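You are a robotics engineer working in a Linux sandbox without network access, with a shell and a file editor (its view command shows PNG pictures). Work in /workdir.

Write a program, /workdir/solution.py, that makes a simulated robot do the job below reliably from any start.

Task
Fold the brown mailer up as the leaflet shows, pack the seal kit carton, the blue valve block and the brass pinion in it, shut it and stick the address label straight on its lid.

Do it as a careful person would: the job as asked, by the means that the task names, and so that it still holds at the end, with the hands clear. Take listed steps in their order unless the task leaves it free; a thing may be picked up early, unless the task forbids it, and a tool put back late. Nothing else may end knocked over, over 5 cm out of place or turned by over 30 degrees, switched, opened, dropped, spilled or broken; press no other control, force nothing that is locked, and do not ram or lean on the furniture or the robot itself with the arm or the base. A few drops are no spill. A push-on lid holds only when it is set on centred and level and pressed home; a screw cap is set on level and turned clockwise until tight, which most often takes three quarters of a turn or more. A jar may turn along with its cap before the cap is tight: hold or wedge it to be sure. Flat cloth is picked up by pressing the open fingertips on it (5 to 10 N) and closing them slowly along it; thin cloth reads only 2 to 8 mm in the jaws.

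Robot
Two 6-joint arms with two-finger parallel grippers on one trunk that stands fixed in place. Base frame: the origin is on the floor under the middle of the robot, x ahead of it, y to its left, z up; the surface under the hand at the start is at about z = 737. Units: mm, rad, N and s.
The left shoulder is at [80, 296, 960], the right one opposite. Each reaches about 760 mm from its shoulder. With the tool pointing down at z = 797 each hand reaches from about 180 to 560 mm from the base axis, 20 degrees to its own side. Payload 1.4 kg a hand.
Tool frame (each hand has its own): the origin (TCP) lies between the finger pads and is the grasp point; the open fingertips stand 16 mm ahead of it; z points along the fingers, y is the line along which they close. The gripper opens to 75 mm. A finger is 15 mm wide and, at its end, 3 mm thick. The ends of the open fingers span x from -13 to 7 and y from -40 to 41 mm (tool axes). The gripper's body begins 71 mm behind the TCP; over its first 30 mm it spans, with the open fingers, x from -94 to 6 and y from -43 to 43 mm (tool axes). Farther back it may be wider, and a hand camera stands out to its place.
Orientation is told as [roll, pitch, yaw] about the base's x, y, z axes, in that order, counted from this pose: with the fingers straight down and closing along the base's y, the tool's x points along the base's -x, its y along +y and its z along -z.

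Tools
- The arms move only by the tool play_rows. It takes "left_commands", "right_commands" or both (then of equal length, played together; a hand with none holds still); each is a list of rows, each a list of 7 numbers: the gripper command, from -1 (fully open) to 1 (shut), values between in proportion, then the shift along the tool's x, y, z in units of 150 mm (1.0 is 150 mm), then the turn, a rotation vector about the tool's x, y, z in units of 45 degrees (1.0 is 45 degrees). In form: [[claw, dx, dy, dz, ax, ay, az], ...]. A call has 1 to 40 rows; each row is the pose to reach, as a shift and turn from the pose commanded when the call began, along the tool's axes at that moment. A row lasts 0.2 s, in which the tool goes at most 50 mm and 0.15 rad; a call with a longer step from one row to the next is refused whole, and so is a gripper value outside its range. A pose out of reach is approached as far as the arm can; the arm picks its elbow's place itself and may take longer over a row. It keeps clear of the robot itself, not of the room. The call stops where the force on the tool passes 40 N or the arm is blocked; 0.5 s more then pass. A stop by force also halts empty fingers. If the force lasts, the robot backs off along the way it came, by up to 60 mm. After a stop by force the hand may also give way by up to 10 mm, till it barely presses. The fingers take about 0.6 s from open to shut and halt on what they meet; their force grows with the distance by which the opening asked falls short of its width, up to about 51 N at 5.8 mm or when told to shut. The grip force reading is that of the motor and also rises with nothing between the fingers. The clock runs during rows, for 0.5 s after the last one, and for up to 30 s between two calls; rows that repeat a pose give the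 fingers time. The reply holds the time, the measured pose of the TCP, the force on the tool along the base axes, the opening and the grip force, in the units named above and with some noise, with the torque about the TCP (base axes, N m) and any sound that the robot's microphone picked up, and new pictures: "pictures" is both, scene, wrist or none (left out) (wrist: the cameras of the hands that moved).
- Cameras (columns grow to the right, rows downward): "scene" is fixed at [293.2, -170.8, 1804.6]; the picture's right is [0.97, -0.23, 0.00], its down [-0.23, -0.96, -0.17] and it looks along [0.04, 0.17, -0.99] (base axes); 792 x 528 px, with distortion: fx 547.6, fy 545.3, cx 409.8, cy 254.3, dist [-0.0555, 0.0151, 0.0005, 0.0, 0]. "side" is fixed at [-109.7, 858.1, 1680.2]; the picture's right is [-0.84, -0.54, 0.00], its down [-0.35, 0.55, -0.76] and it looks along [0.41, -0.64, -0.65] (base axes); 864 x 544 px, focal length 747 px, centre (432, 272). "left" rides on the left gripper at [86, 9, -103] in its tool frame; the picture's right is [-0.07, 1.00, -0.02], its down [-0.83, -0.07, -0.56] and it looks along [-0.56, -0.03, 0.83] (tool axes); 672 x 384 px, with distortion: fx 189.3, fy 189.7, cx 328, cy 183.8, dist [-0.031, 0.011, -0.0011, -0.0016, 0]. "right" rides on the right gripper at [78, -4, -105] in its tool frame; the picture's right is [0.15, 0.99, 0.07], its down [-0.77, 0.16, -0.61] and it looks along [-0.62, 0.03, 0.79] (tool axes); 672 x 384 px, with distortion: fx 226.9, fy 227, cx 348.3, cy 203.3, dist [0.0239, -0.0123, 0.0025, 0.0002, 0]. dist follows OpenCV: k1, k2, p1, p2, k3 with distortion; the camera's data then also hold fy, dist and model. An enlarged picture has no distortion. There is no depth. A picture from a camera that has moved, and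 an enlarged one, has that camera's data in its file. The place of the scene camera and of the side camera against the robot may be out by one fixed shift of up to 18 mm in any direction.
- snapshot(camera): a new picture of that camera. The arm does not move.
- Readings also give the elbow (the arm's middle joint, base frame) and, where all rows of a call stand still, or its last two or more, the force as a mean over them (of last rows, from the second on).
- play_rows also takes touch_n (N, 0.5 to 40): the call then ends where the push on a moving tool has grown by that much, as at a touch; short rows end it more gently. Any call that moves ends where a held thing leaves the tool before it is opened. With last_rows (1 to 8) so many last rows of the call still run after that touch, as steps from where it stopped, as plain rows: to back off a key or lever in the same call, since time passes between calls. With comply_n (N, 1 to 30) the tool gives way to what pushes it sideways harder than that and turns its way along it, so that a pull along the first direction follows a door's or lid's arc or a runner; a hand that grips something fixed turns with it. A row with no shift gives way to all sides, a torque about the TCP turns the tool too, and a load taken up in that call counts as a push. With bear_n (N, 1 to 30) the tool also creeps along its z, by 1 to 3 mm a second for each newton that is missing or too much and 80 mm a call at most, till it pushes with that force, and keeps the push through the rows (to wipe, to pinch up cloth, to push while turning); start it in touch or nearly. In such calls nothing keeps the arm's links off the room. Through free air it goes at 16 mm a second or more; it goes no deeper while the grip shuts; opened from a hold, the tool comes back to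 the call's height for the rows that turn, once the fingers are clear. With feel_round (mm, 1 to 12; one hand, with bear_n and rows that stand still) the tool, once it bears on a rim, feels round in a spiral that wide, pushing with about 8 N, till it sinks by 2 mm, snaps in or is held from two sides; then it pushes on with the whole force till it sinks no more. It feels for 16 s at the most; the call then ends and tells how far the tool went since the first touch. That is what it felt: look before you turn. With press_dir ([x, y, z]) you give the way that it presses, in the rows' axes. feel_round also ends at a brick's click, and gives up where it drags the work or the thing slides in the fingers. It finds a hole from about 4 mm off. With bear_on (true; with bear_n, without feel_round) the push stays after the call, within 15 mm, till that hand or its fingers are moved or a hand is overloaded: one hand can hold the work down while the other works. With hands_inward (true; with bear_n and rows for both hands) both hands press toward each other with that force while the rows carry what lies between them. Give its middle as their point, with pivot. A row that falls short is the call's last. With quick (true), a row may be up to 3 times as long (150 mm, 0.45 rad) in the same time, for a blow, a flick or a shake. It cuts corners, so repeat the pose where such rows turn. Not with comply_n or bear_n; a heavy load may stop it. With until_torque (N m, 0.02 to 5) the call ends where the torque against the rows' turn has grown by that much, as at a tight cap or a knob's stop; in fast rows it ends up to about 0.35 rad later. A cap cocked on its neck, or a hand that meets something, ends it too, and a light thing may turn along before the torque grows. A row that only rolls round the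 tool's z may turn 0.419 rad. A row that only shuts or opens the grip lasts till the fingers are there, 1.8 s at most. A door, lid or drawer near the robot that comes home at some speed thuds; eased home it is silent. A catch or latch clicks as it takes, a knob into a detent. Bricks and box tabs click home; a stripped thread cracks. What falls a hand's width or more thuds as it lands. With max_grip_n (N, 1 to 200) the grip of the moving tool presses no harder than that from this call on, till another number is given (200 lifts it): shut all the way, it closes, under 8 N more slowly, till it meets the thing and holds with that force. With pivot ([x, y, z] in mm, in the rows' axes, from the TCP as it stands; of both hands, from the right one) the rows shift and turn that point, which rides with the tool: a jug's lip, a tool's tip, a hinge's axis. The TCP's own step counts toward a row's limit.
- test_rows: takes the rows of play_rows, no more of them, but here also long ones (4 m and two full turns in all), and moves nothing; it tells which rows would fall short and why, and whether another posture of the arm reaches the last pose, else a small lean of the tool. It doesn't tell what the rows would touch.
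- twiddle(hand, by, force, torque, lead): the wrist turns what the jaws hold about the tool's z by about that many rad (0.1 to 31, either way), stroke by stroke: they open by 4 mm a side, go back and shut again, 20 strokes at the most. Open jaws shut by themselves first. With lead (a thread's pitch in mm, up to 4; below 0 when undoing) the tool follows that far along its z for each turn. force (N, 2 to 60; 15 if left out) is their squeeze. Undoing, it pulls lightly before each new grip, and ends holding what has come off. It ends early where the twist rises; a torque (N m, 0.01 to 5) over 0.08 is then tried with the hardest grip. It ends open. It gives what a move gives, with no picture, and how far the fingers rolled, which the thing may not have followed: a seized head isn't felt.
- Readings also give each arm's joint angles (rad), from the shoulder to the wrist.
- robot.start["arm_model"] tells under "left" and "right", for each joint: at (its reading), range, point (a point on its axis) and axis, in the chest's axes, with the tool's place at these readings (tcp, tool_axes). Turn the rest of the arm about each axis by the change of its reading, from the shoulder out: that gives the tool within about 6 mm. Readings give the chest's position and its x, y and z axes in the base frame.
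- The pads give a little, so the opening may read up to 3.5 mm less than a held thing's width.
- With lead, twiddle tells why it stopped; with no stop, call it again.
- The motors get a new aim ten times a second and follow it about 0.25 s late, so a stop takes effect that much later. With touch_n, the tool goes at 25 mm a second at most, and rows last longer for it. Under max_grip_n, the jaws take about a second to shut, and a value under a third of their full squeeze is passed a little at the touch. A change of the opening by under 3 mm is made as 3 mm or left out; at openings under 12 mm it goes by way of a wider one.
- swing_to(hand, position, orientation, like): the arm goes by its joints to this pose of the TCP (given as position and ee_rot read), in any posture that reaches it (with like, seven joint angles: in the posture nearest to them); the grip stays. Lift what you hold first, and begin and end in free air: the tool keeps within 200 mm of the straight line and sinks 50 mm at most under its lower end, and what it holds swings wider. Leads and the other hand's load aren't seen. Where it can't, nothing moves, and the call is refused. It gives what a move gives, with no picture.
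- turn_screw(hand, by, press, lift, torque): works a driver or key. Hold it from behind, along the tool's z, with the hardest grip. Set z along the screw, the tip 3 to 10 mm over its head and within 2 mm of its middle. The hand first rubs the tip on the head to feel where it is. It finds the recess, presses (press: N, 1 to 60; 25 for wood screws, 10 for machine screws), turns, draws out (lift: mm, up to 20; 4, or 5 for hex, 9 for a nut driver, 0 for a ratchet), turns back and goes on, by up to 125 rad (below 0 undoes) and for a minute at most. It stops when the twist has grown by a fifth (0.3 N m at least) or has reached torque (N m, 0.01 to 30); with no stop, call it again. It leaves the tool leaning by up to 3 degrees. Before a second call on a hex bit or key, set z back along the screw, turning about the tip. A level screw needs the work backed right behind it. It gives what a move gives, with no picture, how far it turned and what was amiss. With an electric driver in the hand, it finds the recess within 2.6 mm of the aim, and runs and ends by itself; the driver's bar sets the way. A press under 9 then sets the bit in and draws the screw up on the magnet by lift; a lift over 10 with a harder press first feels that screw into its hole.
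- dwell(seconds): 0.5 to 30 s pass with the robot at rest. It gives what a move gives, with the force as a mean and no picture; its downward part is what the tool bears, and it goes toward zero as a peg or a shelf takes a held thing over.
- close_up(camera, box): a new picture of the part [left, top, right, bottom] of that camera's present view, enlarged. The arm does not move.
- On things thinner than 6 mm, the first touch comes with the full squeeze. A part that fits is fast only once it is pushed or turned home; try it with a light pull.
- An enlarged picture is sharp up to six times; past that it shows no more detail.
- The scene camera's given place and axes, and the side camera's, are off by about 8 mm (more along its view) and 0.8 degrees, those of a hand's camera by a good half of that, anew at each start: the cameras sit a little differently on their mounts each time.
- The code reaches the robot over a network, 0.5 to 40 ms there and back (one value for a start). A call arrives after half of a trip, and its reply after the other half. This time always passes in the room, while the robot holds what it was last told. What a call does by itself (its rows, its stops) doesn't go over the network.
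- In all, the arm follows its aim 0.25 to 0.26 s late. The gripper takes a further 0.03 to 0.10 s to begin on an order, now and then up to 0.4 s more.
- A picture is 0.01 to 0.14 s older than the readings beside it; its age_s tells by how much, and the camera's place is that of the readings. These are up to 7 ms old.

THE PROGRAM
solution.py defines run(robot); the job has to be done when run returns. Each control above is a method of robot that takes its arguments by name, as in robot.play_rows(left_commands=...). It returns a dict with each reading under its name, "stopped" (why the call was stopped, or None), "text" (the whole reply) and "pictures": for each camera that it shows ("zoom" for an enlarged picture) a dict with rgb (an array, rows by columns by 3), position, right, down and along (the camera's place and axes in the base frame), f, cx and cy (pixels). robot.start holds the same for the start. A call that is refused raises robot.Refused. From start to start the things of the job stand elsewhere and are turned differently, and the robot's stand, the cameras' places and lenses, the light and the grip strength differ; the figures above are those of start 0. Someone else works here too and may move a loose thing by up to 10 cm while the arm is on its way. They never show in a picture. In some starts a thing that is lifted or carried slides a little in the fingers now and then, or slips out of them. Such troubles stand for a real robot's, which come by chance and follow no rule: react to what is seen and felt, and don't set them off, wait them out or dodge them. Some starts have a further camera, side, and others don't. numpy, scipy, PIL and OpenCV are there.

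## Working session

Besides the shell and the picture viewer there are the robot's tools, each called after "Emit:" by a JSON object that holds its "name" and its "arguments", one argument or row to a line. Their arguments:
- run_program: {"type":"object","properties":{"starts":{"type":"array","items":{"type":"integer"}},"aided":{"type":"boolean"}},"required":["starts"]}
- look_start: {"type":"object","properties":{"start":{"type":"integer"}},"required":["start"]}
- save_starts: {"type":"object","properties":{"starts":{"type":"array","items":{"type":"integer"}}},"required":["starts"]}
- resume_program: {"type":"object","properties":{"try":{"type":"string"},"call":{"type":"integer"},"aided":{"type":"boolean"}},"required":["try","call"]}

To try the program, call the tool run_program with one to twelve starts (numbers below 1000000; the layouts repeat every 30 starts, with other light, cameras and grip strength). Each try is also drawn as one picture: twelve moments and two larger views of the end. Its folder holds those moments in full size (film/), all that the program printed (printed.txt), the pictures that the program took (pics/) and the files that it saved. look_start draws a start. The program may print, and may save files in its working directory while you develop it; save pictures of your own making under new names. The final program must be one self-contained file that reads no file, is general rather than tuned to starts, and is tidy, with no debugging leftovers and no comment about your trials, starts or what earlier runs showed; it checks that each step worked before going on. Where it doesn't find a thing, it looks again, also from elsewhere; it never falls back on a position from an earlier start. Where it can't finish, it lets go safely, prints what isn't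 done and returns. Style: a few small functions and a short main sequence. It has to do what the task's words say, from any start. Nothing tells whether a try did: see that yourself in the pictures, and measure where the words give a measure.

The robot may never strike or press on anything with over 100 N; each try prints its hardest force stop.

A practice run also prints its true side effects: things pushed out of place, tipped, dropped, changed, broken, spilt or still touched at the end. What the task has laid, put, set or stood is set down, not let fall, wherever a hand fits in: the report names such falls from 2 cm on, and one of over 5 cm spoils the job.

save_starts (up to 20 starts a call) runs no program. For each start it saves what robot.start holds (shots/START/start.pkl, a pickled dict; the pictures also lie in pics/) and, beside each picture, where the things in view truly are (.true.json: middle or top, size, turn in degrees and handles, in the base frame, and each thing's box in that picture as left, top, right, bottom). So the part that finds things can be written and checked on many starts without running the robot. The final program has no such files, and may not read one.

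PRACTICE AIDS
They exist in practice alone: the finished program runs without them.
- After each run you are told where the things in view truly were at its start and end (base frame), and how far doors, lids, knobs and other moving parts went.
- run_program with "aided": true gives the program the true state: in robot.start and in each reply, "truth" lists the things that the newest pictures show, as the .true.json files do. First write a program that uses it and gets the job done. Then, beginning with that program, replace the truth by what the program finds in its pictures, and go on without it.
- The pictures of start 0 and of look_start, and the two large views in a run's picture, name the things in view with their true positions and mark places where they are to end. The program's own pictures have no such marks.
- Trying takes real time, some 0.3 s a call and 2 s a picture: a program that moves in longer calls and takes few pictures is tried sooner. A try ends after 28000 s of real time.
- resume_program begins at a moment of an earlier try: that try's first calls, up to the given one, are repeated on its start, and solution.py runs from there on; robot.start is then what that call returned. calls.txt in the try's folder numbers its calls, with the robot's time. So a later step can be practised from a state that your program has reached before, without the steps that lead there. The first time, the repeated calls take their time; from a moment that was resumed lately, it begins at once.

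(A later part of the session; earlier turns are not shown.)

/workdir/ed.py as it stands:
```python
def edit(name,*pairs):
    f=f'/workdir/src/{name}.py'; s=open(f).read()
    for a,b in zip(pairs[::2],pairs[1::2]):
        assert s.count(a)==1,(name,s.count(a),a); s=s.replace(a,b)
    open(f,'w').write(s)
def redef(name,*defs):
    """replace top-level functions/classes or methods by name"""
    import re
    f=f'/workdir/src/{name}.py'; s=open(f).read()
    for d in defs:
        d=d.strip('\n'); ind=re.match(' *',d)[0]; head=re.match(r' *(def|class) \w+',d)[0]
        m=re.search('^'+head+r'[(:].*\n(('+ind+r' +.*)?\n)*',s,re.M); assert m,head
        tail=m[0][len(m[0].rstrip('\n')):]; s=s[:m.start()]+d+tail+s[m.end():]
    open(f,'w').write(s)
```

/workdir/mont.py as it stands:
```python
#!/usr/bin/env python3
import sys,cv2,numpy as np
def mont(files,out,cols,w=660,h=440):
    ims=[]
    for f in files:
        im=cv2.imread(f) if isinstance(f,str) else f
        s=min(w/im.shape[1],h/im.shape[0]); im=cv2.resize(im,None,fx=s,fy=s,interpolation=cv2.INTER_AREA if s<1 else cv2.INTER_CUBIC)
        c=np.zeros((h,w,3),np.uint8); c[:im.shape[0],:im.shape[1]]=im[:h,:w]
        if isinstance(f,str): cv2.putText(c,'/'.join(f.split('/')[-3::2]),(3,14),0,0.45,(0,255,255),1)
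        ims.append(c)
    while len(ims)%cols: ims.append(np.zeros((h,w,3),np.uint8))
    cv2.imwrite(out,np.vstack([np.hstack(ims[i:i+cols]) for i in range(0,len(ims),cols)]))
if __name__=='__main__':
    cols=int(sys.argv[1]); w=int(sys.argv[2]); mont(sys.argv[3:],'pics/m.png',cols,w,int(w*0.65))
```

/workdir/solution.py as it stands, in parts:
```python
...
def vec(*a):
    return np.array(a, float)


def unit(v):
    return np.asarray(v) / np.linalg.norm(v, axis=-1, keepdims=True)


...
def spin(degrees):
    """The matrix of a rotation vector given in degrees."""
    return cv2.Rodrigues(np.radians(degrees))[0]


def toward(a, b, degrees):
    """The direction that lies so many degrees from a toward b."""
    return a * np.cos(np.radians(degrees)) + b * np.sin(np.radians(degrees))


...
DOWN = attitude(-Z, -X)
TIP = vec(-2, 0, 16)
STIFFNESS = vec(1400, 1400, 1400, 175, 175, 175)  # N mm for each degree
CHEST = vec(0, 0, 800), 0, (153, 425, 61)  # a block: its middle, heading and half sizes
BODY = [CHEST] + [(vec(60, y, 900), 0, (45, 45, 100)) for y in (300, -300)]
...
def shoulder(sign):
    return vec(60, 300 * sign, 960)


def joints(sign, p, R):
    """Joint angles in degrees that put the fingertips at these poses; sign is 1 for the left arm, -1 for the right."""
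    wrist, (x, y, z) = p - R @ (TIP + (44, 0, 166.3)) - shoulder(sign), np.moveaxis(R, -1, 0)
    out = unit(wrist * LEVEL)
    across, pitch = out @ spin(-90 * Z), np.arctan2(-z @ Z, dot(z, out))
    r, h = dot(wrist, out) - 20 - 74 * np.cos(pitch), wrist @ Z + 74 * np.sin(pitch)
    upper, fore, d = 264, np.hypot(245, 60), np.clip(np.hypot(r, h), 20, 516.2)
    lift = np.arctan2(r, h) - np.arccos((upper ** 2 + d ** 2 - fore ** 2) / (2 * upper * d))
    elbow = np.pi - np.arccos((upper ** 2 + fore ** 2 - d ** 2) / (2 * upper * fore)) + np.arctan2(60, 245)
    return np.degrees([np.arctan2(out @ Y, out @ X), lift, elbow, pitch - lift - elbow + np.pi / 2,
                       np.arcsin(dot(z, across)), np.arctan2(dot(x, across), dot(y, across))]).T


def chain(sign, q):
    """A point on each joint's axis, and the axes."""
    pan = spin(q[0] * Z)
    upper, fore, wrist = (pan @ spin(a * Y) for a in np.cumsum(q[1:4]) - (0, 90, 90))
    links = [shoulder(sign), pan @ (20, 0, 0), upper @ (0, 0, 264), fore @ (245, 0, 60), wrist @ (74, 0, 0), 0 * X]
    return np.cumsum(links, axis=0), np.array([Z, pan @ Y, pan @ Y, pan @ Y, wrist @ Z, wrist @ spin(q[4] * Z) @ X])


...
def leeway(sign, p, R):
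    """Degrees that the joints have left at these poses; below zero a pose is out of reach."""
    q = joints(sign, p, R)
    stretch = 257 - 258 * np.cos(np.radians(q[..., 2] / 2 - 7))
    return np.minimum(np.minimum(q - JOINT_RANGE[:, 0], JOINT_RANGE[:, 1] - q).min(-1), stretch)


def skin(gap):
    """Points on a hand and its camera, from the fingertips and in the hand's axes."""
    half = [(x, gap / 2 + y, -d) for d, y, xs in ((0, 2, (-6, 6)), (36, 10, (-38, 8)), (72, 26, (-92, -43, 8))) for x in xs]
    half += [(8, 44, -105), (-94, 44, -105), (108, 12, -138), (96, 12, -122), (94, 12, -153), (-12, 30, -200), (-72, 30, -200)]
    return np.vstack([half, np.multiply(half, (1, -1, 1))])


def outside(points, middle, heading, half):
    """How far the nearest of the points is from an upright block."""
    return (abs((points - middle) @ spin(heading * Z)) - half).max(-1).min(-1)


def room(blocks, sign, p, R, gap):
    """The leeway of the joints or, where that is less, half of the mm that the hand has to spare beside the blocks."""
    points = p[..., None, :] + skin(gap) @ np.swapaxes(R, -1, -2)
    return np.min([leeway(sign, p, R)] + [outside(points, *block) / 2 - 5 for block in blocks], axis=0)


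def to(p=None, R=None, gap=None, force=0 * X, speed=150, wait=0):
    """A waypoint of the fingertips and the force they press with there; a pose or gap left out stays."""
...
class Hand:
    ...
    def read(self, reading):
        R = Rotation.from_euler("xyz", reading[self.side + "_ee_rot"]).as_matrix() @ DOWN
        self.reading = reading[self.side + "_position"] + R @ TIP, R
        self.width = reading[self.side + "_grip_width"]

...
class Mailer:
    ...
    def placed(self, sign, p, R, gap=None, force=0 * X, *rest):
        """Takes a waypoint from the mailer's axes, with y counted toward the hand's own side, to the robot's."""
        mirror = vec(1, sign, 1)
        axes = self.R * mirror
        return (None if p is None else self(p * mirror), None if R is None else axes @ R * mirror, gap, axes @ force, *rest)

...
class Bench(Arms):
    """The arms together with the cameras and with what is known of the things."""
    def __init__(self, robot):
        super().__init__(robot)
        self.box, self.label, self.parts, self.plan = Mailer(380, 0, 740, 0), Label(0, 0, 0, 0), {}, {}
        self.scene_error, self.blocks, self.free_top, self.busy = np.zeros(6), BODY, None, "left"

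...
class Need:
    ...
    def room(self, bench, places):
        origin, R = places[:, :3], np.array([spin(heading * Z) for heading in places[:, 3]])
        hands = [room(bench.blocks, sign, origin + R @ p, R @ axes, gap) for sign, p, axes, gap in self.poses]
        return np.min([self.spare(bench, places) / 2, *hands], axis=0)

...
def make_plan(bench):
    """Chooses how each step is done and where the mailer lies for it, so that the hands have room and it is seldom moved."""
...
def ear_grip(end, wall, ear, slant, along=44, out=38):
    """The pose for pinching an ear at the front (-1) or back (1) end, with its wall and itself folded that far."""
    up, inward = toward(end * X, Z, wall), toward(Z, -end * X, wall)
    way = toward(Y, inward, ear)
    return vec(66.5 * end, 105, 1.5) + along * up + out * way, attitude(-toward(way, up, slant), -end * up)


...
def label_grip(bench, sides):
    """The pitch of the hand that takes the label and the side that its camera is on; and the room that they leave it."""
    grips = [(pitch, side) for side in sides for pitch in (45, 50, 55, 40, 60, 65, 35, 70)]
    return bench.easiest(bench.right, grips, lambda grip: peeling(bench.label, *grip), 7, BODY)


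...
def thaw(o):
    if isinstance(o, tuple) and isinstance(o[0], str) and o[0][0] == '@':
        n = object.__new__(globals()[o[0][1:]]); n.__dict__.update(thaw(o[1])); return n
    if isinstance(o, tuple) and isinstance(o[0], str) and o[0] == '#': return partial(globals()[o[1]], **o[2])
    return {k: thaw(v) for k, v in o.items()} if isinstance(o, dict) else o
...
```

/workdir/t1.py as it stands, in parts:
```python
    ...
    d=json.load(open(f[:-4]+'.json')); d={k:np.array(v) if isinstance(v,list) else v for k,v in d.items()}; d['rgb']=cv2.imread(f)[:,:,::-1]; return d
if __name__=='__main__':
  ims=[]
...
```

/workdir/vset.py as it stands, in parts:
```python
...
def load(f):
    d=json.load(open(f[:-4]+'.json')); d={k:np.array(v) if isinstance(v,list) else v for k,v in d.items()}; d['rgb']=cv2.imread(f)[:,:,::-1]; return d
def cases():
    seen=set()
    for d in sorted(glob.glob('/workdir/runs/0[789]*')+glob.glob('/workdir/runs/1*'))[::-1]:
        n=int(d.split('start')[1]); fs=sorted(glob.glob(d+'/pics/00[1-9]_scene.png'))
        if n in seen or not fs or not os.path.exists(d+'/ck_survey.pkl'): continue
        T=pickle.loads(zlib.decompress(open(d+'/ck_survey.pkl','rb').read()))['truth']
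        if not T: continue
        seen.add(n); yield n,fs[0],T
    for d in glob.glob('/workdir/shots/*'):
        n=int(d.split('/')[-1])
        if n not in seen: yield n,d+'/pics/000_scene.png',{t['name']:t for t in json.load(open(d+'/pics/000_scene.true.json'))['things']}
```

```bash
cd /workdir && grep -E "^plan|  cal" runs/090_start98/log.txt | tail -2 | cut -c1-220; grep -o "FW=[0-9]*\|^== [a-zA-Z]*" runs/090_start98/log.txt | tr '\n' ' '; echo; ./lg 090_start98 rollL rollR 230 | head -50
```

```text
plan (390,180,10) 16a 16a 16 16 (360,200,-20) -4 (380,200,-10) 8 (360,200,-20) -5b (430,40,5) 19 29 29 29 7 8 37
  cal 3636 13 [381.2 183.9 740.4  10.1] [ 9.2 -5.1  0.9  0.1] [12.3 -1.6 -4.8 -0.1 -0.3  0.4] [ 0.3 -0.2  0.8 -0.3 -2.3 -6. ] [-0.1 -0.7  0.2 -6.   0.7 -2.5]
== survey == setup == layout == front FW=29 FW=2 FW=7 == bend FW=50 FW=81 FW=98 FW=108 FW=122 FW=134 FW=136 FW=139 FW=143 FW=82 == earL FW=89 == earR == bearR FW=83 == bearL FW=89 FW=83 == rollL FW=90 FW=88 FW=83 FW=78 
#### 090_start98
== rollL call 248
 loc k20 0.85 [377. 204. -10.] err [-0.4 1. -0.1] F=83 LFE=87 LBE=89 RFE=85 RBE=85
[wall] 405 r=(-66,-61,49 e -1,1,-3 w2 F0.1,0.8,-1.4 N4) FW=90
[shift] 408 r=(-63,-57,51 e -8,-8,-9 w2 F-1.0,-0.1,-1.9 N7) box=358,210,745,-20,2 FW=88 ROW=2
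 loc k21 0.91 [366. 203. -20.] err [-0.4 0.5 0.1] F=84 LFE=87 LBE=89 RFE=85 RBE=85
[wall] 418 r=(-66,-62,48 e -1,2,-2 w2 F-0.2,0.5,-1.0 N1) box=356,208,741,-20,0 ROW=0
[shift] 420 r=(-67,-58,50 e -2,-7,-7 w2 F-0.3,-0.2,-1.4 N11) box=353,210,744,-20,2 ROW=2
 loc k22 0.90 [360. 202. -20.] err [0.2 1.1 0.1] F=84 LFE=87 LBE=89 RFE=85 RBE=85
[pinch] 431 l=(105,104,41 e -1,2,-2 w2 F0,0.5,-6.7 N7) r=(-40,-230,161 e -0,-2,-1 w29 F0.4,0.3,-0.5 N3) box=351,206,741,-20,0 ROW=0
[46] 434 l=(65,105,54 e 1,2,1 w2 F0.2,0.3,-5.3 N7) BW=45 FW=83
NOTE 2 11 right hand : row 2 (row 2: joint 4 at its end (1 is at the shoulder); short by 3.0 mm and 0.105 rad)
[pinch] 440 r=(71,-109,55 e -5,2,0 w2 F-4.6,-2.3,-3.9 N10) RBE=89
[ahead] 442 l=(60,105,54 e 6,1,1 w2 F4.0,1.0,-10.1 N12) r=(61,-110,58 e 4,3,-3 w2 F-4.1,-2.0,-5.6 N3) box=375,195,741,-18,0 LBE=86
[91] 448 l=(-40,227,162 e 0,3,-2 w30 F0.2,0.1,-0.9 N4) r=(37,-109,44 e -9,2,-5 w2 F-3.7,-0.8,-7.4 N8) box=378,194,741,-21,0 BW=90
[tip] 449 r=(37,-113,43 e -9,3,-4 w2 F-4.2,-0.3,-7.9 N8) box=378,193,751,-21,5 RBE=87 ROW=5
[edge] 454 l=(2,223,12 e -2,11,-2 w50 F-1.0,-4.9,-3.5 N14) r=(34,-109,42 e -6,-1,-3 w2 F-4.5,3.4,-7.5 N10) box=376,195,751,-19,5 LOW=-7 LWT=-2
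[lift] 456 l=(-2,200,79 e 2,2,3 w50 F0.3,-4.3,-0.1 N7) r=(35,-113,42 e -7,3,-3 w2 F-4.8,2.1,-7.6 N10) box=374,191,750,-18,5 BW=92 LIW=12 LOW=10 LWT=13 RBE=89
[tip] 457 l=(-2,188,81 e 2,14,-0 w50 F0.0,-2.3,-0.6 N4) r=(37,-110,43 e -9,4,-4 w2 F-4.7,-1.1,-7.3 N7) box=374,191,741,-18,0 LIW=10 LOW=25 LWT=11 ROW=1
[level] 462 l=(14,53,81 e -4,5,-3 w0 F-0.5,0.5,-2.8 N4) box=372,191,741,-18,0 LBE=90 LFE=92 LIW=22 LLW=-2 LOW=90 LWT=68 RBE=91
[in] 467 l=(22,90,21 e 3,7,1 w28 F1.4,1.3,-4.2 N4) LFE=89 LIW=88 LWT=74
[sq] 469 l=(20,99,22 e 8,6,10 w9 F-0.6,-0.3,4.5 N6) LIW=112 LWT=69
[22] 473 l=(24,99,19 e 4,6,1 w10 F4.5,1.4,-14.2 N12) box=374,193,741,-19,0
[28] 479 r=(36,-107,43 e -8,1,-4 w3 F-4.1,-0.7,-7.7 N6) box=375,196,741,-19,0 RBE=89
[28] 485 l=(26,102,19 e 2,3,1 w9 F3.0,0.7,-12.1 N17)
[31] 493 
[31] 499 l=(27,104,20 e 1,1,0 w9 F3.2,0.7,-12.4 N12) box=376,198,741,-20,0
[33] 506 l=(28,102,20 e -0,3,0 w9 F2.7,0.7,-11.6 N16) LIW=114 LWT=66 RBE=87
RETRY Failed('the tabs have not clicked home') carry_out:1640 first_side:1208 finish_side:1198 press_tabs:1188
[exc] 508 l=(27,103,25 e 1,2,7 w9 F-5.3,-0.7,8.7 N5)

 loc k23 0.32 [375. 187. -19.] err [-2.4 3.7 -0.4] F=83 LFE=86 LBE=89 RFE=85 RBE=85
 loc k24 0.33 [375. 187. -19.] err [-2.6 3.7 -0.4] F=83 LFE=86 LBE=90 RFE=85 RBE=85
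 loc k25 0.33 [375. 187. -19.] err [-2.6 3.8 -0.4] F=83 LFE=86 LBE=90 RFE=85 RBE=85
RETRY Failed('the mailer is not to be seen as it should be') carry_out:1635 locate:640
[exc] 520 l=(-482,196,219 e -1,0,1 w23 F-0.1,0,0.6 N3) r=(-117,-815,218 e 0,-5,1 w16 F0.1,-0.4,2.1 N5) box=368,188,764,-19,20 BW=38 FW=78 LIW=68 LOW=50 LWT=38 RBE=85 RFE=78

 loc k26 0.33 [375. 187. -19.] err [-2.4 3.8 -0.4] F=83 LFE=86 LBE=89 RFE=85 RBE=85
 loc k27 0.33 [375. 187. -19.] err [-2.6 3.6 -0.4] F=83 LFE=86 LBE=90 RFE=85 RBE=85
 loc k28 0.32 [375. 187. -19.] err [-2.5 3.8 -0.4] F=83 LFE=86 LBE=89 RFE=85 RBE=85
EXC Failed('the mailer is not to be seen as it should be') carry_out:1635 locate:640
[exc] 520 
```

```bash
cd /workdir && cat rolls.py; python3 rolls.py 090; python3 rolls.py 087; ls runs/090_start107/s*.jpg runs/090_start98/s*.jpg; grep -c . runs/090_start98/calls.txt; sed -n '275,300p' runs/090_start98/calls.txt | tr '\n' ';'
```

```text
import re,glob,sys
for f in sorted(glob.glob(f'runs/{sys.argv[1]}*/log.txt')):
    st={};row=[];stage=''
    for l in open(f):
        if l.startswith('=='):
            if row: print(f[5:-8].replace('start',''),stage[-1],*row[:9])
            row=[];stage=l.split()[1]
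        if l[0]!='[': continue
        st.update({k:int(v) for k,v in re.findall(r' ([A-Z]+)=(-?\d+)',l)})
        if stage in('rollL','rollR'):
            s=stage[-1]; tag=l[1:l.index(']')]; m=re.search(s.lower()+r'=\((-?\d+),(-?\d+),(-?\d+) e \S+ w(\d+) F\S+,\S+,(\S+) N(\d+)',l)
            g=lambda *k:'/'.join(str(st.get(s+x,0)) for x in k)
            if tag=='tip' and row: row.append('t'+g('OW','WT','IW'))
            elif tag=='tip': row.append(f"F{st['FW']}B{st['BW']}e{g('FE','BE')}")
            elif tag in('in','sq','22','28') and m: row.append(f"{tag}:{g('WT','IW')},z{m[3]}"+(f",w{m[4]}" if tag!='in' else '')+'*'*l.count('click'))
090_101 L F87B88e88/88 t25/11/10 in:98/64,z26 sq:77/103,z29,w9 22:83/98,z17,w10**
090_101 R F87B90e89/91 t24/12/11 in:100/60,z27 sq:72/109,z29,w9 22:84/96,z17,w10**
090_102 L F87B88e86/87 t25/13/12 in:83/79,z24 sq:70/111,z26,w9 22:70/109,z17,w11
090_102 R F87B88e89/85 t27/10/10 in:100/60,z27 sq:72/108,z28,w8 22:84/96,z17,w9**
090_103 L F84B89e88/89 t26/11/12 in:91/70,z22 sq:70/110,z24,w9 22:70/110,z18,w10 28:85/96,z16,w9**
090_103 R F88B89e88/88 t26/12/11 in:100/59,z28 sq:76/104,z30,w9 22:80/100,z26,w9**
090_104 L F89B88e87/88 t23/13/13 in:98/62,z26 sq:71/109,z29,w9 22:85/96,z16,w10**
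090_104 R F87B88e86/91 t26/10/10 in:100/60,z28 sq:73/107,z31,w9 22:80/100,z25,w9**
090_105 L F86B88e89/88 t21/13/12 in:98/63,z25 sq:76/104,z29,w9 22:82/99,z18,w9**
090_105 R F88B88e88/91 t23/13/13 in:100/60,z27 sq:76/104,z28,w9 22:80/100,z25,w9**
090_106 L F83B89e87/87 t24/12/12 in:77/87,z23 sq:68/112,z24,w9 22:78/102,z18,w10 28:78/102,z20,w9
090_106 R F88B91e85/87 t26/13/11 in:99/61,z29 sq:72/109,z33,w9 22:86/95,z17,w10**
090_114 L F86B87e89/88 t25/13/12 in:93/70,z24 sq:70/110,z27,w8 22:81/99,z17,w10**
090_114 R F88B89e87/86 t26/11/11 in:99/61,z28 sq:76/105,z32,w9 22:80/100,z27,w9**
090_201 L F87B87e86/88 t24/14/14 in:99/61,z29 sq:74/106,z32,w8 22:81/99,z18,w9**
090_201 R F87B89e85/86 t25/11/10 in:99/62,z28 sq:75/106,z32,w8 22:80/100,z26,w9**
090_86 L F87B89e89/87 t25/11/10 in:98/62,z26 sq:77/103,z30,w9 22:85/96,z18,w10**
090_86 R F87B89e88/91 t28/11/10 in:99/61,z28 sq:76/104,z32,w8 22:80/100,z29,w9**
090_94 L F87B89e87/88 t26/11/10 in:98/62,z27 sq:74/106,z30,w9 22:83/97,z17,w10**
090_94 R F87B89e88/89 t26/12/11 in:99/61,z25 sq:71/109,z28,w8 22:84/96,z16,w10**
087_100 L F83B88e88/88 t25/12/11 in:90/70,z28 sq:70/110,z28,w9 22:80/100,z16,w9 28:82/98,z16,w9**
087_100 R F88B91e88/88 t25/12/10 in:99/60,z25 sq:71/109,z28,w9 22:80/100,z24,w9**
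087_25 L F84B88e89/88 t22/12/12 in:76/86,z25 sq:70/110,z26,w9 22:80/100,z16,w10**
087_25 R F88B88e87/86 t28/11/10 in:99/62,z26 sq:72/108,z28,w8 22:79/101,z23,w9 28:89/91,z17,w9**
087_86 L F84B89e87/88 t25/11/10 in:91/69,z27 sq:78/103,z29,w9 22:80/100,z26,w9**
087_86 R F87B89e89/90 t26/11/10 in:99/61,z26 sq:76/104,z29,w8 22:80/100,z26,w9**
087_91 L F83B88e88/88 t23/13/12 in:93/69,z26 sq:70/110,z28,w8 22:81/100,z28,w9**
087_91 R F87B90e89/89 t26/13/11 in:99/60,z26 sq:71/109,z30,w8 22:81/99,z17,w9**
087_92 L F82B89e89/88 t24/11/10 in:67/95,z23 sq:67/113,z26,w9 22:67/113,z19,w9 28:70/110,z19,w9
087_92 R F88B89e88/89 t25/11/12 in:99/60,z27 sq:72/108,z30,w8 22:88/92,z18,w9**
087_93 L F85B88e89/88 t24/12/11 in:99/61,z27 sq:75/105,z31,w9 22:80/100,z23,w9**
087_93 R F88B90e91/89 t25/13/12 in:99/61,z25 sq:71/110,z28,w9 22:82/98,z17,w9**
087_94 L F82B88e88/88 t25/11/10 in:88/75,z26 sq:70/110,z28,w9 22:85/95,z17,w10**
087_94 R F88B90e89/91 t24/12/11 in:99/61,z25 sq:76/104,z29,w8 22:80/100,z22,w9**
087_95 L F82B89e88/88 t26/12/10 in:75/89,z27 sq:69/111,z27,w9 22:73/107,z18,w9 28:80/101,z17,w9
087_95 R F87B89e87/88 t25/12/11 in:99/60,z27 sq:75/105,z31,w9 22:80/100,z28,w9**
087_96 L F84B87e88/87 t24/11/10 in:94/66,z25 sq:71/109,z27,w9 22:80/100,z22,w9**
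087_96 R F88B89e89/89 t27/12/11 in:100/61,z28 sq:72/108,z31,w8 22:80/100,z27,w9**
087_99 L F84B89e90/88 t22/14/12 in:89/72,z26 sq:74/107,z28,w9 22:76/104,z24,w9 28:80/100,z18,w9**
087_99 R F88B89e88/86 t24/12/11 in:98/62,z26 sq:70/110,z26,w8 22:83/98,z16,w9**
runs/090_start107/s01.jpg
runs/090_start107/s02.jpg
runs/090_start107/s03.jpg
runs/090_start107/s04.jpg
runs/090_start98/s01.jpg
runs/090_start98/s02.jpg
runs/090_start98/s03.jpg
runs/090_start98/s04.jpg
runs/090_start98/s05.jpg
runs/090_start98/s06.jpg
runs/090_start98/s07.jpg
runs/090_start98/s08.jpg
runs/090_start98/s09.jpg
runs/090_start98/s10.jpg
runs/090_start98/s11.jpg
319
275 451.1 s play_rows;276 453.3 s play_rows;277 454.2 s play_rows;278 455.9 s play_rows;279 456.8 s play_rows;280 462.0 s play_rows;281 467.2 s play_rows;282 468.7 s play_rows;283 472.6 s play_rows;284 473.6 s play_rows;285 474.9 s play_rows;286 479.1 s play_rows;287 480.0 s play_rows;288 481.3 s play_rows;289 485.4 s play_rows;290 486.9 s play_rows;291 488.2 s play_rows;292 492.6 s play_rows;293 493.5 s play_rows;294 494.8 s play_rows;295 499.4 s play_rows;296 500.3 s play_rows;297 501.6 s play_rows;298 506.2 s play_rows;299 507.1 s play_rows;300 508.4 s play_rows;
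```

```bash
cd /workdir && ./mont.py 2 640 runs/090_start107/s02.jpg runs/090_start107/s03.jpg runs/090_start98/s01.jpg runs/090_start98/s03.jpg
```

```text
(no output)
```

View /workdir/pics/m.png

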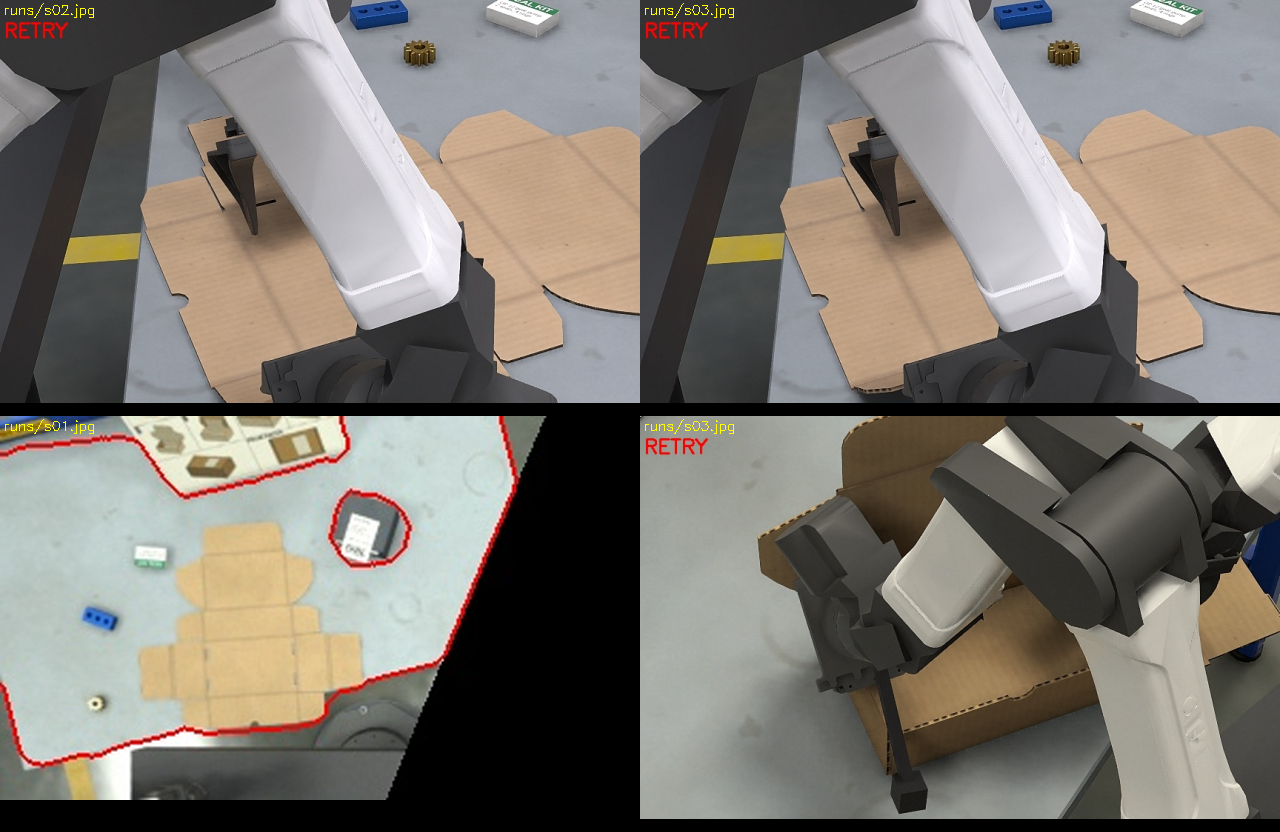

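```bash
cd /workdir && cat geo.py | head -50; cat > /tmp/a.py <<'E'
exec(open('/workdir/solution.py').read())
d=pickle.loads(zlib.decompress(open('/workdir/runs/090_start107/ck_front.pkl','rb').read())); r=thaw(d['rest']); box=r['box']; fb=r['blocks'][-1]
print(box.pose,fb)
R=ear_grip(-1,0,38,4)[1]; p,R=box.placed(-1,vec(-105,162,20),R)[:2]
q=joints(-1,p,R); P,W=chain(-1,q); print(q)
loc=lambda x:(x-fb[0])@spin(fb[1]*Z)
print(loc(P)); print(loc(p)); S=p+skin(24)@R.T; print(outside(S,*fb)); print(loc(S)[[11,12,24,25]])
E
python3 /tmp/a.py; ls runs/090_start107/film
```

```text
exec(open('/workdir/src/kin.py').read())
from scipy.spatial import cKDTree
def boxpts(lo,hi,s=6):
    g=[np.linspace(a,b,max(2,int((b-a)/s)+2)) for a,b in zip(lo,hi)]
    P=np.stack(np.meshgrid(*g,indexing='ij'),-1).reshape(-1,3)
    return P[(np.isclose(P,lo)|np.isclose(P,hi)).any(1)]
def cyl(a,b,r,s=8):
    w=unit(b-a); u=unit(np.cross(w,[.3,.5,.8])); v=np.cross(w,u); n=int(2*np.pi*r/s)
    ring=np.array([np.cos(t)*u+np.sin(t)*v for t in np.arange(n)*2*np.pi/n])
    return np.vstack([a+(b-a)*t+r*ring for t in np.linspace(0,1,int(np.linalg.norm(b-a)/s)+2)]+[e+r*k*ring[::2] for e in (a,b) for k in (.3,.65)])
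def fingers(gap,d0=0):
    P=[]
    for d in np.r_[0:30:3,30:83:4]:
        if d<d0: continue
        x0=np.interp(d,[0,50,60,68,82],[-7,-54,-70,-96,-96]); t=np.interp(d,[0,28,72,82],[2,7,26,26])
        for x in np.linspace(x0,6,int((6-x0)/5)+2):
            for y in ((0,t/2,t) if x in(x0,6) else (0,t)): P+=[[x,s*(gap/2+y),16-d] for s in(1,-1)]
    return np.array(P)
BODY=np.vstack([boxpts([-96,-44,-91],[6,44,-66]),boxpts([-96,-16,-112],[-74,16,-90]),cyl(vec(-44,0,-90),vec(-44,0,-196),30),
   cyl(vec(-14,0,-127),vec(80,0,-122),6,6),vec(94,0,-120)+boxpts([-12]*3,[12]*3)@spin(38*Y).T])
_f={}
def hand(p,R,gap,d0=0):
    g=round(gap),d0
    if g not in _f: _f[g]=np.vstack([fingers(*g),BODY])-TIP
    return p+_f[g]@R.T
def arm(s,p,R,gap=0,d0=0):
    q=joints(s,p,R)
    P,A=chain(s,q); j5=P[4]; j4=P[3]; f=unit(P[3]-P[2]); up=np.cross(f,A[1])
    return np.vstack([hand(p,R,gap,d0),cyl(j5+A[4]*25,j5+A[4]*94,34),cyl(j5+A[4]*58,j4+A[4]*40,26),cyl(j4-A[1]*36,j4+A[1]*36,32),cyl(j4,P[2]+up*55+f*40,33,12),cyl(P[2]-A[1]*48,P[2]+A[1]*48,38,12),cyl(P[1],P[2],36,14)])
def armdist(a,b): return cKDTree(a).query(b,distance_upper_bound=60)[0].min()
def boxdist(a,lo,hi): return np.linalg.norm(np.maximum(0,np.maximum(np.array(lo)-a,a-np.array(hi))),axis=1).min()
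def bodydist(a): return boxdist(a,[-100,-390,760],[143,390,853])
def facedist(a,corners,normal):
    e=np.roll(corners,-1,0)-corners; inw=unit(np.cross(normal,e)); inw*=np.sign(((corners.mean(0)-corners)*inw).sum(1))[:,None]
    out=np.maximum(0,-(a@inw.T-(corners*inw).sum(1)).min(1))
    return np.hypot(out,(a-corners[0])@normal).min()
[363.8 -39.5 747.1  19.4] (array([ 450.2, -435. ,  749.9]), np.float64(-11.749319401880753), (71, 60, 75))
[ -9.3  46.7 107.6  53.   46.3 -38.6]
[[-409.6   52.7  210.1]
 [-389.6   53.6  210.1]
 [-197.7   61.7  391.3]
 [ -37.3   68.5  196.8]
 [ -71.1   67.1  131. ]
 [ -71.1   67.1  131. ]]
[-171.3  176.7   17.2]
41.94795725648521
[[-205.1   30.5  116.6]
 [-101.    56.3  164.2]
 [-210.    38.9   78.6]
 [-197.5   17.9   97.7]]
00_0s.png
01_15s.png
02_31s.png
03_67s.png
04_84s.png
05_102s.png
06_122s.png
07_144s.png
08_172s.png
09_215s.png
10_254s.png
11_291s.png
```

View /workdir/runs/090_start107/film.png

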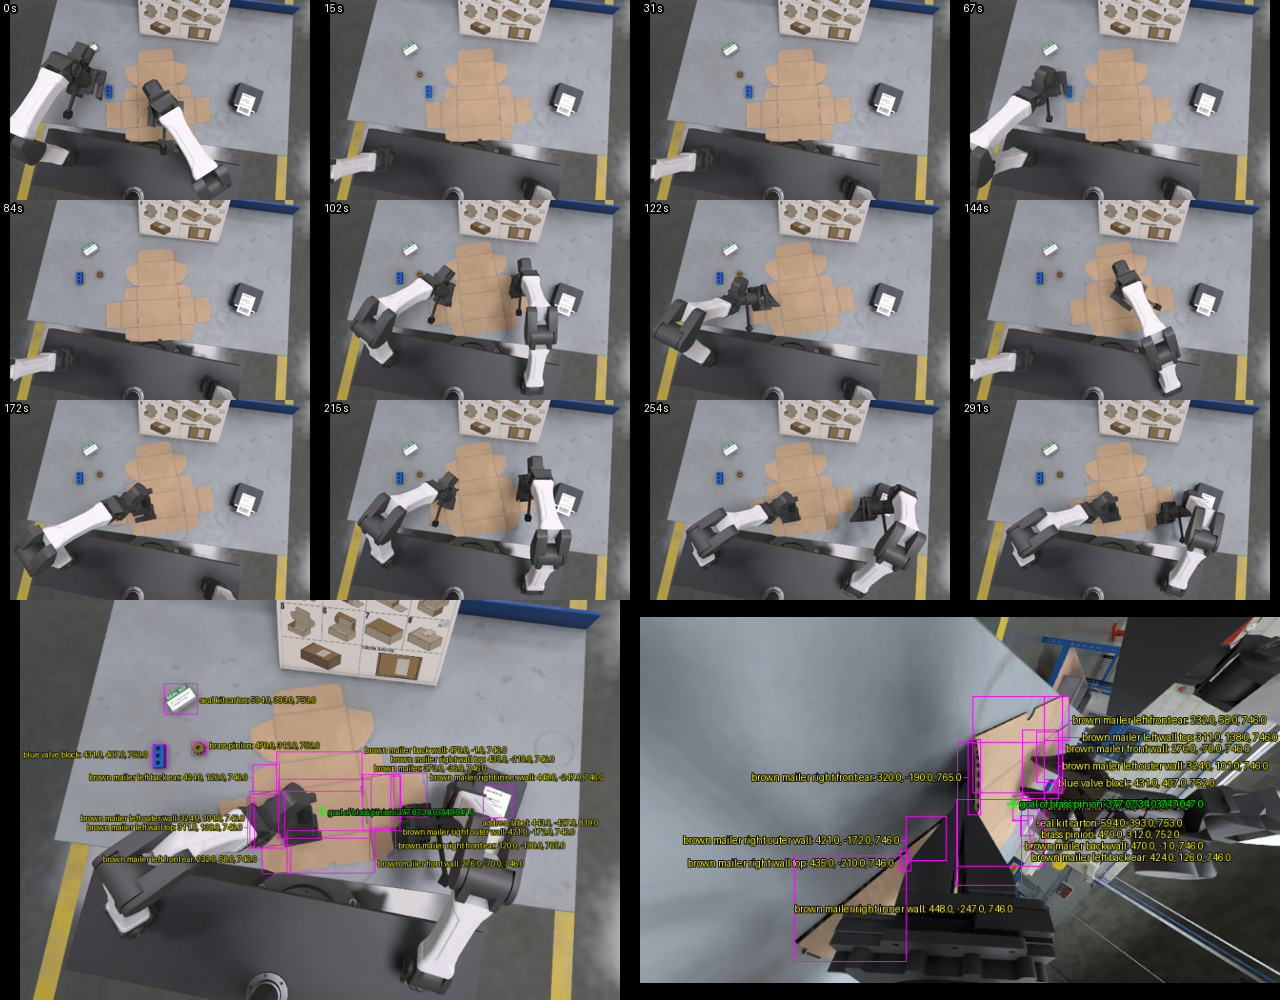

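```bash
cd /workdir && grep -E "^plan|  cal" runs/090_start201/log.txt | cut -c1-220; ./lg 090_start201 layout front 200 | grep -v "^\[grip\|^\[down\|aside\|  block\|^$" | head -24; ./lg 090_start201 earR bearR 170 | head -24; sed -n '975p;1102p' runs/090_start201/solution.py; ./mont.py 2 640 runs/090_start201/s01.jpg runs/090_start106/s01.jpg
```

```text
  cal 3842 13 [257.8 187.4 737.6 -21.1] [-7.2 -3.6  3.1 -0.1] [ -9.2 -26.8 -12.4  -0.3   0.   -0.2] [-0.8 -0.   0.5 -1.5  1.3 -1.2] [ 0.3  0.3  0.7  3.3 -1.  -2.8]
plan (320,80,-20) -2b (320,100,-25) -2d (300,100,-5) -4 (290,120,-5) -4 (290,140,-20) 8 6 (290,120,-5) 0c (410,140,15) 8 (450,40,5) 31 35 35 8 13 26
  cal 3654 11 [319.1  82.8 735.5 -20.8] [-6.9 -1.2  1.   0.2] [-10.5 -21.5 -14.6  -0.4  -0.1  -0.3] [-0.3  0.2  0.7 -1.9  1.1 -1.1] [ 0.   0.3  0.7  3.2 -1.4 -2.8]
#### 090_start201
== layout call 38
 block 0.66 n-1 [119. 600.] 22 err [0.5 0.9] 1
 block 0.80 n1 [446. 451.] 20 err [-0.8 -1. ] -2
 loc k3 0.77 [258. 187. -21.] err [0.2 0. 0. ]
NOTE 9 9 right hand : row 9 (row 9: the arm would meet the robot's body; short by 6.0 mm and 0.017 rad)
NOTE 1 9 right hand : row 1 (row 1: the arm would meet the robot's body; short by 13.0 mm and 0.017 rad)
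RETRY Failed('a pose was out of reach') lay_out:1629 make_room:950 drag:975
[exc] 97 l=(23,132,1 e 2,-5,2 w0 F2.4,-2.5,-6.4 N9) r=(57,-139,-1 e -5,-7,4 w0 F2.5,-0.9,-4.8 N5)
right hand out of reach, approached as far as the arm can: row 1 (row 1: the arm would meet the robot's body; short by 13.0 mm and 0.017 rad)
 loc k4 0.76 [260. 186. -21.] err [0.7 -0.7 -0.3]
NOTE 7 7 right hand : row 7 (row 7: the arm would meet the robot's body; short by 6.0 mm and 0.017 rad)
NOTE 1 9 right hand : row 1 (row 1: the arm would meet the robot's body; short by 15.0 mm and 0.035 rad)
RETRY Failed('a pose was out of reach') lay_out:1629 make_room:950 drag:975
[exc] 119 l=(23,133,1 e 1,-5,2 w0 F2.3,-2.5,-6.6 N4) r=(56,-139,-1 e -4,-7,4 w0 F2.6,-1.0,-4.5 N5) box=268,188,736,-22,0
right hand out of reach, approached as far as the arm can: row 1 (row 1: the arm would meet the robot's body; short by 15.0 mm and 0.035 rad)
 loc k5 0.76 [261. 184. -22.] err [0. 0. 0.5]
NOTE 7 7 right hand : row 7 (row 7: the arm would meet the robot's body; short by 6.0 mm and 0.017 rad)
[drag] 143 l=(116,54,1 e 6,-8,2 w0 F2.5,-3.3,-7.3 N10) r=(164,-230,-1 e 3,-2,4 w0 F3.3,-2.9,-4.5 N6) box=314,97,736,-22,0
[drag] 144 l=(122,49,1 e 5,-12,2 w0 F2.7,-3.9,-7.9 N11) r=(167,-233,-1 e 2,-0,4 w0 F3.0,-2.4,-4.9 N8) box=316,93,736,-22,0
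 loc k6 0.91 [309. 89. -22.] err [0.4 -0.1 -0.1]
[drag] 167 l=(21,136,1 e -1,-1,2 w0 F2.2,-1.3,-6.4 N8) r=(69,-146,-1 e -0,3,4 w0 F3.0,-0.5,-5.5 N9) box=325,85,736,-21,0
[drag] 169 l=(22,136,1 e -4,-2,2 w0 F2.3,-1.3,-6.7 N7) r=(71,-146,-1 e -5,8,4 w0 F2.1,0.6,-6.7 N6)
 loc k7 0.93 [319. 80. -21.] err [-0.1 0.1 0.4]
#### 090_start201
== earR call 238
 loc k18 0.85 [299. 99. -7.] err [0.5 -0.1 -0.4] F=87 LFE=85
[wall] 388 l=(-66,61,45 e -1,-1,1 w2 F-0.6,0,-13.3 N16) box=307,99,736,-7,0 FW=89
NOTE 6 9 right hand : row 6 (row 6: the arm would meet the robot's body; short by 15.0 mm and 0.0 rad)
RETRY Failed('a pose was out of reach') carry_out:1640 fold_front_ear:1102
[exc] 392 r=(-91,-146,99 e -1,0,-17 w0 F0.9,9.9,-18.9 N2)
right hand out of reach, approached as far as the arm can: row 6 (row 6: the arm would meet the robot's body; short by 15.0 mm and 0.0 rad)
 loc k19 0.92 [300. 98. -8.] err [-0. 0.7 -0.7] F=86 LFE=85
[wall] 410 l=(-67,62,45 e 0,-2,1 w2 F-0.4,-0.4,-14.7 N12) r=(-213,-672,224 e -1,-0,0 w14 F-0.2,0.2,0.4 N3)
NOTE 5 8 right hand : row 5 (row 5: the arm would meet the robot's body; short by 11.0 mm and 0.0 rad)
[20] 417 r=(-75,-146,56 e 6,4,-10 w24 F1.6,7.1,-14.5 N3) RFE=14
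[50] 418 r=(-67,-139,56 e 7,7,-10 w42 F1.6,7.6,-15.0 N5) RFE=42
[75] 419 r=(-61,-126,56 e 4,8,-10 w49 F1.4,7.2,-13.7 N4) RFE=70
[95] 421 r=(-58,-113,55 e 3,8,-9 w52 F1.1,6.8,-12.4 N4) RFE=90
[120] 422 r=(-57,-99,55 e 2,10,-9 w44 F0.7,6.3,-11.0 N5) RFE=114
[145] 423 r=(-56,-86,54 e -1,10,-8 w28 F0.3,5.8,-9.7 N4) RFE=137
[160] 424 r=(-59,-81,54 e -1,11,-8 w18 F0.2,5.9,-9.5 N5) RFE=153
 loc k20 0.91 [301. 99. -8.] err [0.5 0.2 -0.8] F=87 LFE=85 RFE=85
 stray 0
== bearR call 266
    bench.move({hand: path[4:] for hand, path in strokes.items()})
    bench.work(hand, to(gap=0), to(hinge + (-26, 40, 0), speed=70))
```

View /workdir/pics/m.png

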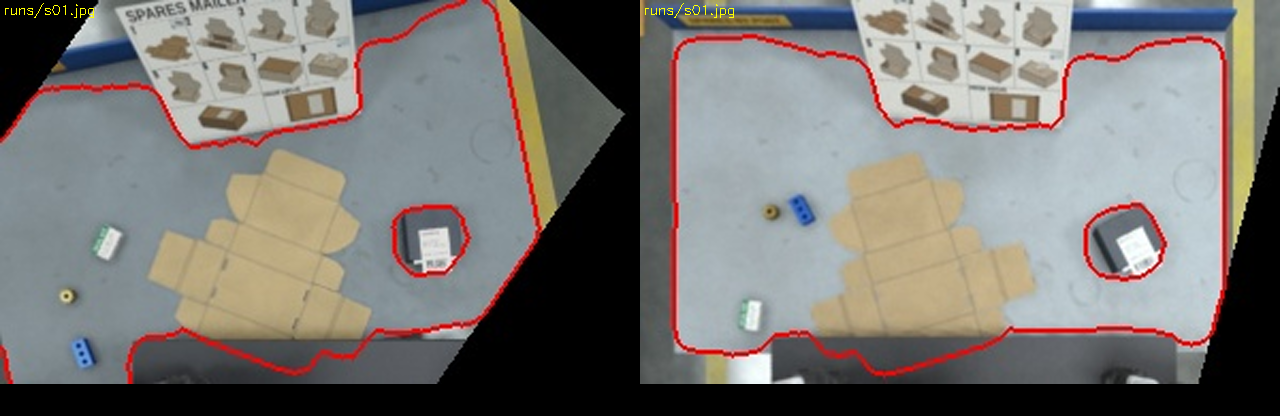

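```bash
cd /workdir && cat > plans2.py <<'E'
"""plans2.py [layouts]: plan again from the latest real survey of each layout (needs ./mk)"""
import sys,glob,types,os
exec(open('solution.py').read().replace(os.environ.get('OLD','@@'),os.environ.get('NEW','')))
def log(*a): OUT.append(' '.join(map(str,a)))
def bench(d):
    n=int(d.split('start')[1]); ck=pickle.loads(zlib.decompress(open(d+'/ck_setup.pkl','rb').read()))
    B=Bench(types.SimpleNamespace(start=pickle.load(open(f'shots/{n%30}/start.pkl','rb'))))
    for h,s in zip(B.hands,ck['hands']): h.error=s['error']
    r=thaw(ck['rest']); B.box,B.label,B.free_top,B.parts=r['box'],r['label'],r['free_top'],r['parts']; l=B.label
    B.blocks=[*BODY,(l.pose[:3]+23*toward(X,Y,l.pose[3])-75*Z,l.pose[3],(71,60,75))]; l.camera_side=label_grip(B,(-1,1))[0][1]
    return B
def latest(n): return [d for d in sorted(glob.glob('runs/0[789]*')+glob.glob('runs/1*')) if int(d.split('start')[1])%30==n and os.path.exists(d+'/ck_setup.pkl')][-1]
def one(n):
    global OUT; OUT=[]; B=bench(latest(n)); make_plan(B); return f'{n} L{label_grip(B,(-1,1))[1]:.0f} '+OUT[-1][5:]
if __name__=='__main__':
    from multiprocessing import Pool
    for s in Pool(2).imap(one,list(map(int,sys.argv[1:])) or range(30)): print(s,flush=True)
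E
python3 - <<'E'
exec(open('/workdir/ed.py').read())
edit('kin','TIP = vec(-2, 0, 16)\n','TIP, WRIST = vec(-2, 0, 16), vec(-42, 0, -182.3)  # the fingertips from the TCP, and the wrist from them\n',
'p - R @ (TIP + (44, 0, 166.3)) - shoulder(sign)','p + R @ WRIST - shoulder(sign)')
redef('kin','''def room(blocks, sign, p, R, gap):
    """The leeway of the joints or, where that is less, half of the mm that hand and wrist motor have to spare beside the blocks."""
    points, wrist = p[..., None, :] + skin(gap) @ np.swapaxes(R, -1, -2), p + R @ WRIST
    motor = wrist + 77 * unit(np.cross(R[..., 2], np.cross(Z, wrist - shoulder(sign))))
    spare = [np.minimum(outside(points, *block), outside(motor[..., None, :], *block) - 36) for block in blocks]
    return np.minimum(leeway(sign, p, R), np.min(spare, axis=0) / 2 - 5)
''')
E
./mk; time python3 plans2.py 8 21 17 16 24 19; echo; OLD='0.3 * (67 - spokes' NEW='(0.3 + abs(self.outline[:, 1]) / 500) * (67 - spokes' python3 plans2.py 8 21 17 16 24 19
```

```text
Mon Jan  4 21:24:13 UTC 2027
8 L8 (390,180,10) 16a 16a 16 16 (360,200,-20) -4 (380,200,-10) 8 (360,200,-20) -5b (430,40,5) 19 29 29 29 7 8 37
21 L8 (320,80,-20) -2b (320,100,-25) -2d (300,100,-5) -4 (290,120,-5) -4 (290,140,-20) 8 6 (290,120,-5) 0c (410,140,15) 8 (450,40,5) 31 35 35 8 13 26
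17 L14 (360,-20,-25) 9b 13d (350,0,0) 12 12 12 12 12b (410,0,0) 14 36 36 40 6 13 33
16 L14 (360,220,20) 6a 1a 6 6 (310,140,-10) 7 7 7c (430,40,5) 10 37 37 39 8 (450,20,15) 6 32
24 L10 (330,80,-20) 8b (350,80,-25) 7d (310,140,0) 5 5 (300,140,-5) 11 11 6c (400,80,15) 9 (420,20,0) 37 37 39 9 13 34
19 L13 (370,180,10) 9a 9c 9 9 (300,140,-5) 10 10 4c (420,20,0) 33 35 35 37 9 (450,20,15) 8 35

8 L8 (390,180,10) 16a 16a 16 16 (310,160,-5) 11 11 (310,140,-5) 3c (420,0,0) 16 35 35 35 10 8 30
21 L8 (320,80,-20) -2b (320,100,-25) -2d (300,100,-5) -4 (290,120,-5) -4 (290,140,-20) 8 6 (290,120,-5) 0c (410,140,15) 8 (450,40,5) 31 35 35 8 13 26
17 L14 (360,-20,-25) 9b 13d (350,0,0) 12 12 12 12 12b (410,0,0) 14 36 36 40 6 13 33
16 L14 (360,220,20) 6a 1a 6 6 (310,140,-10) 7 7 7c (430,40,5) 10 37 37 39 8 (450,20,15) 6 32
Still running in the background as job /tmp/bash_jobs.1000/c3f3e766cc62 (pid 2539).
real	5m36.986s
user	10m55.:00s
sys	0m5.236s
```

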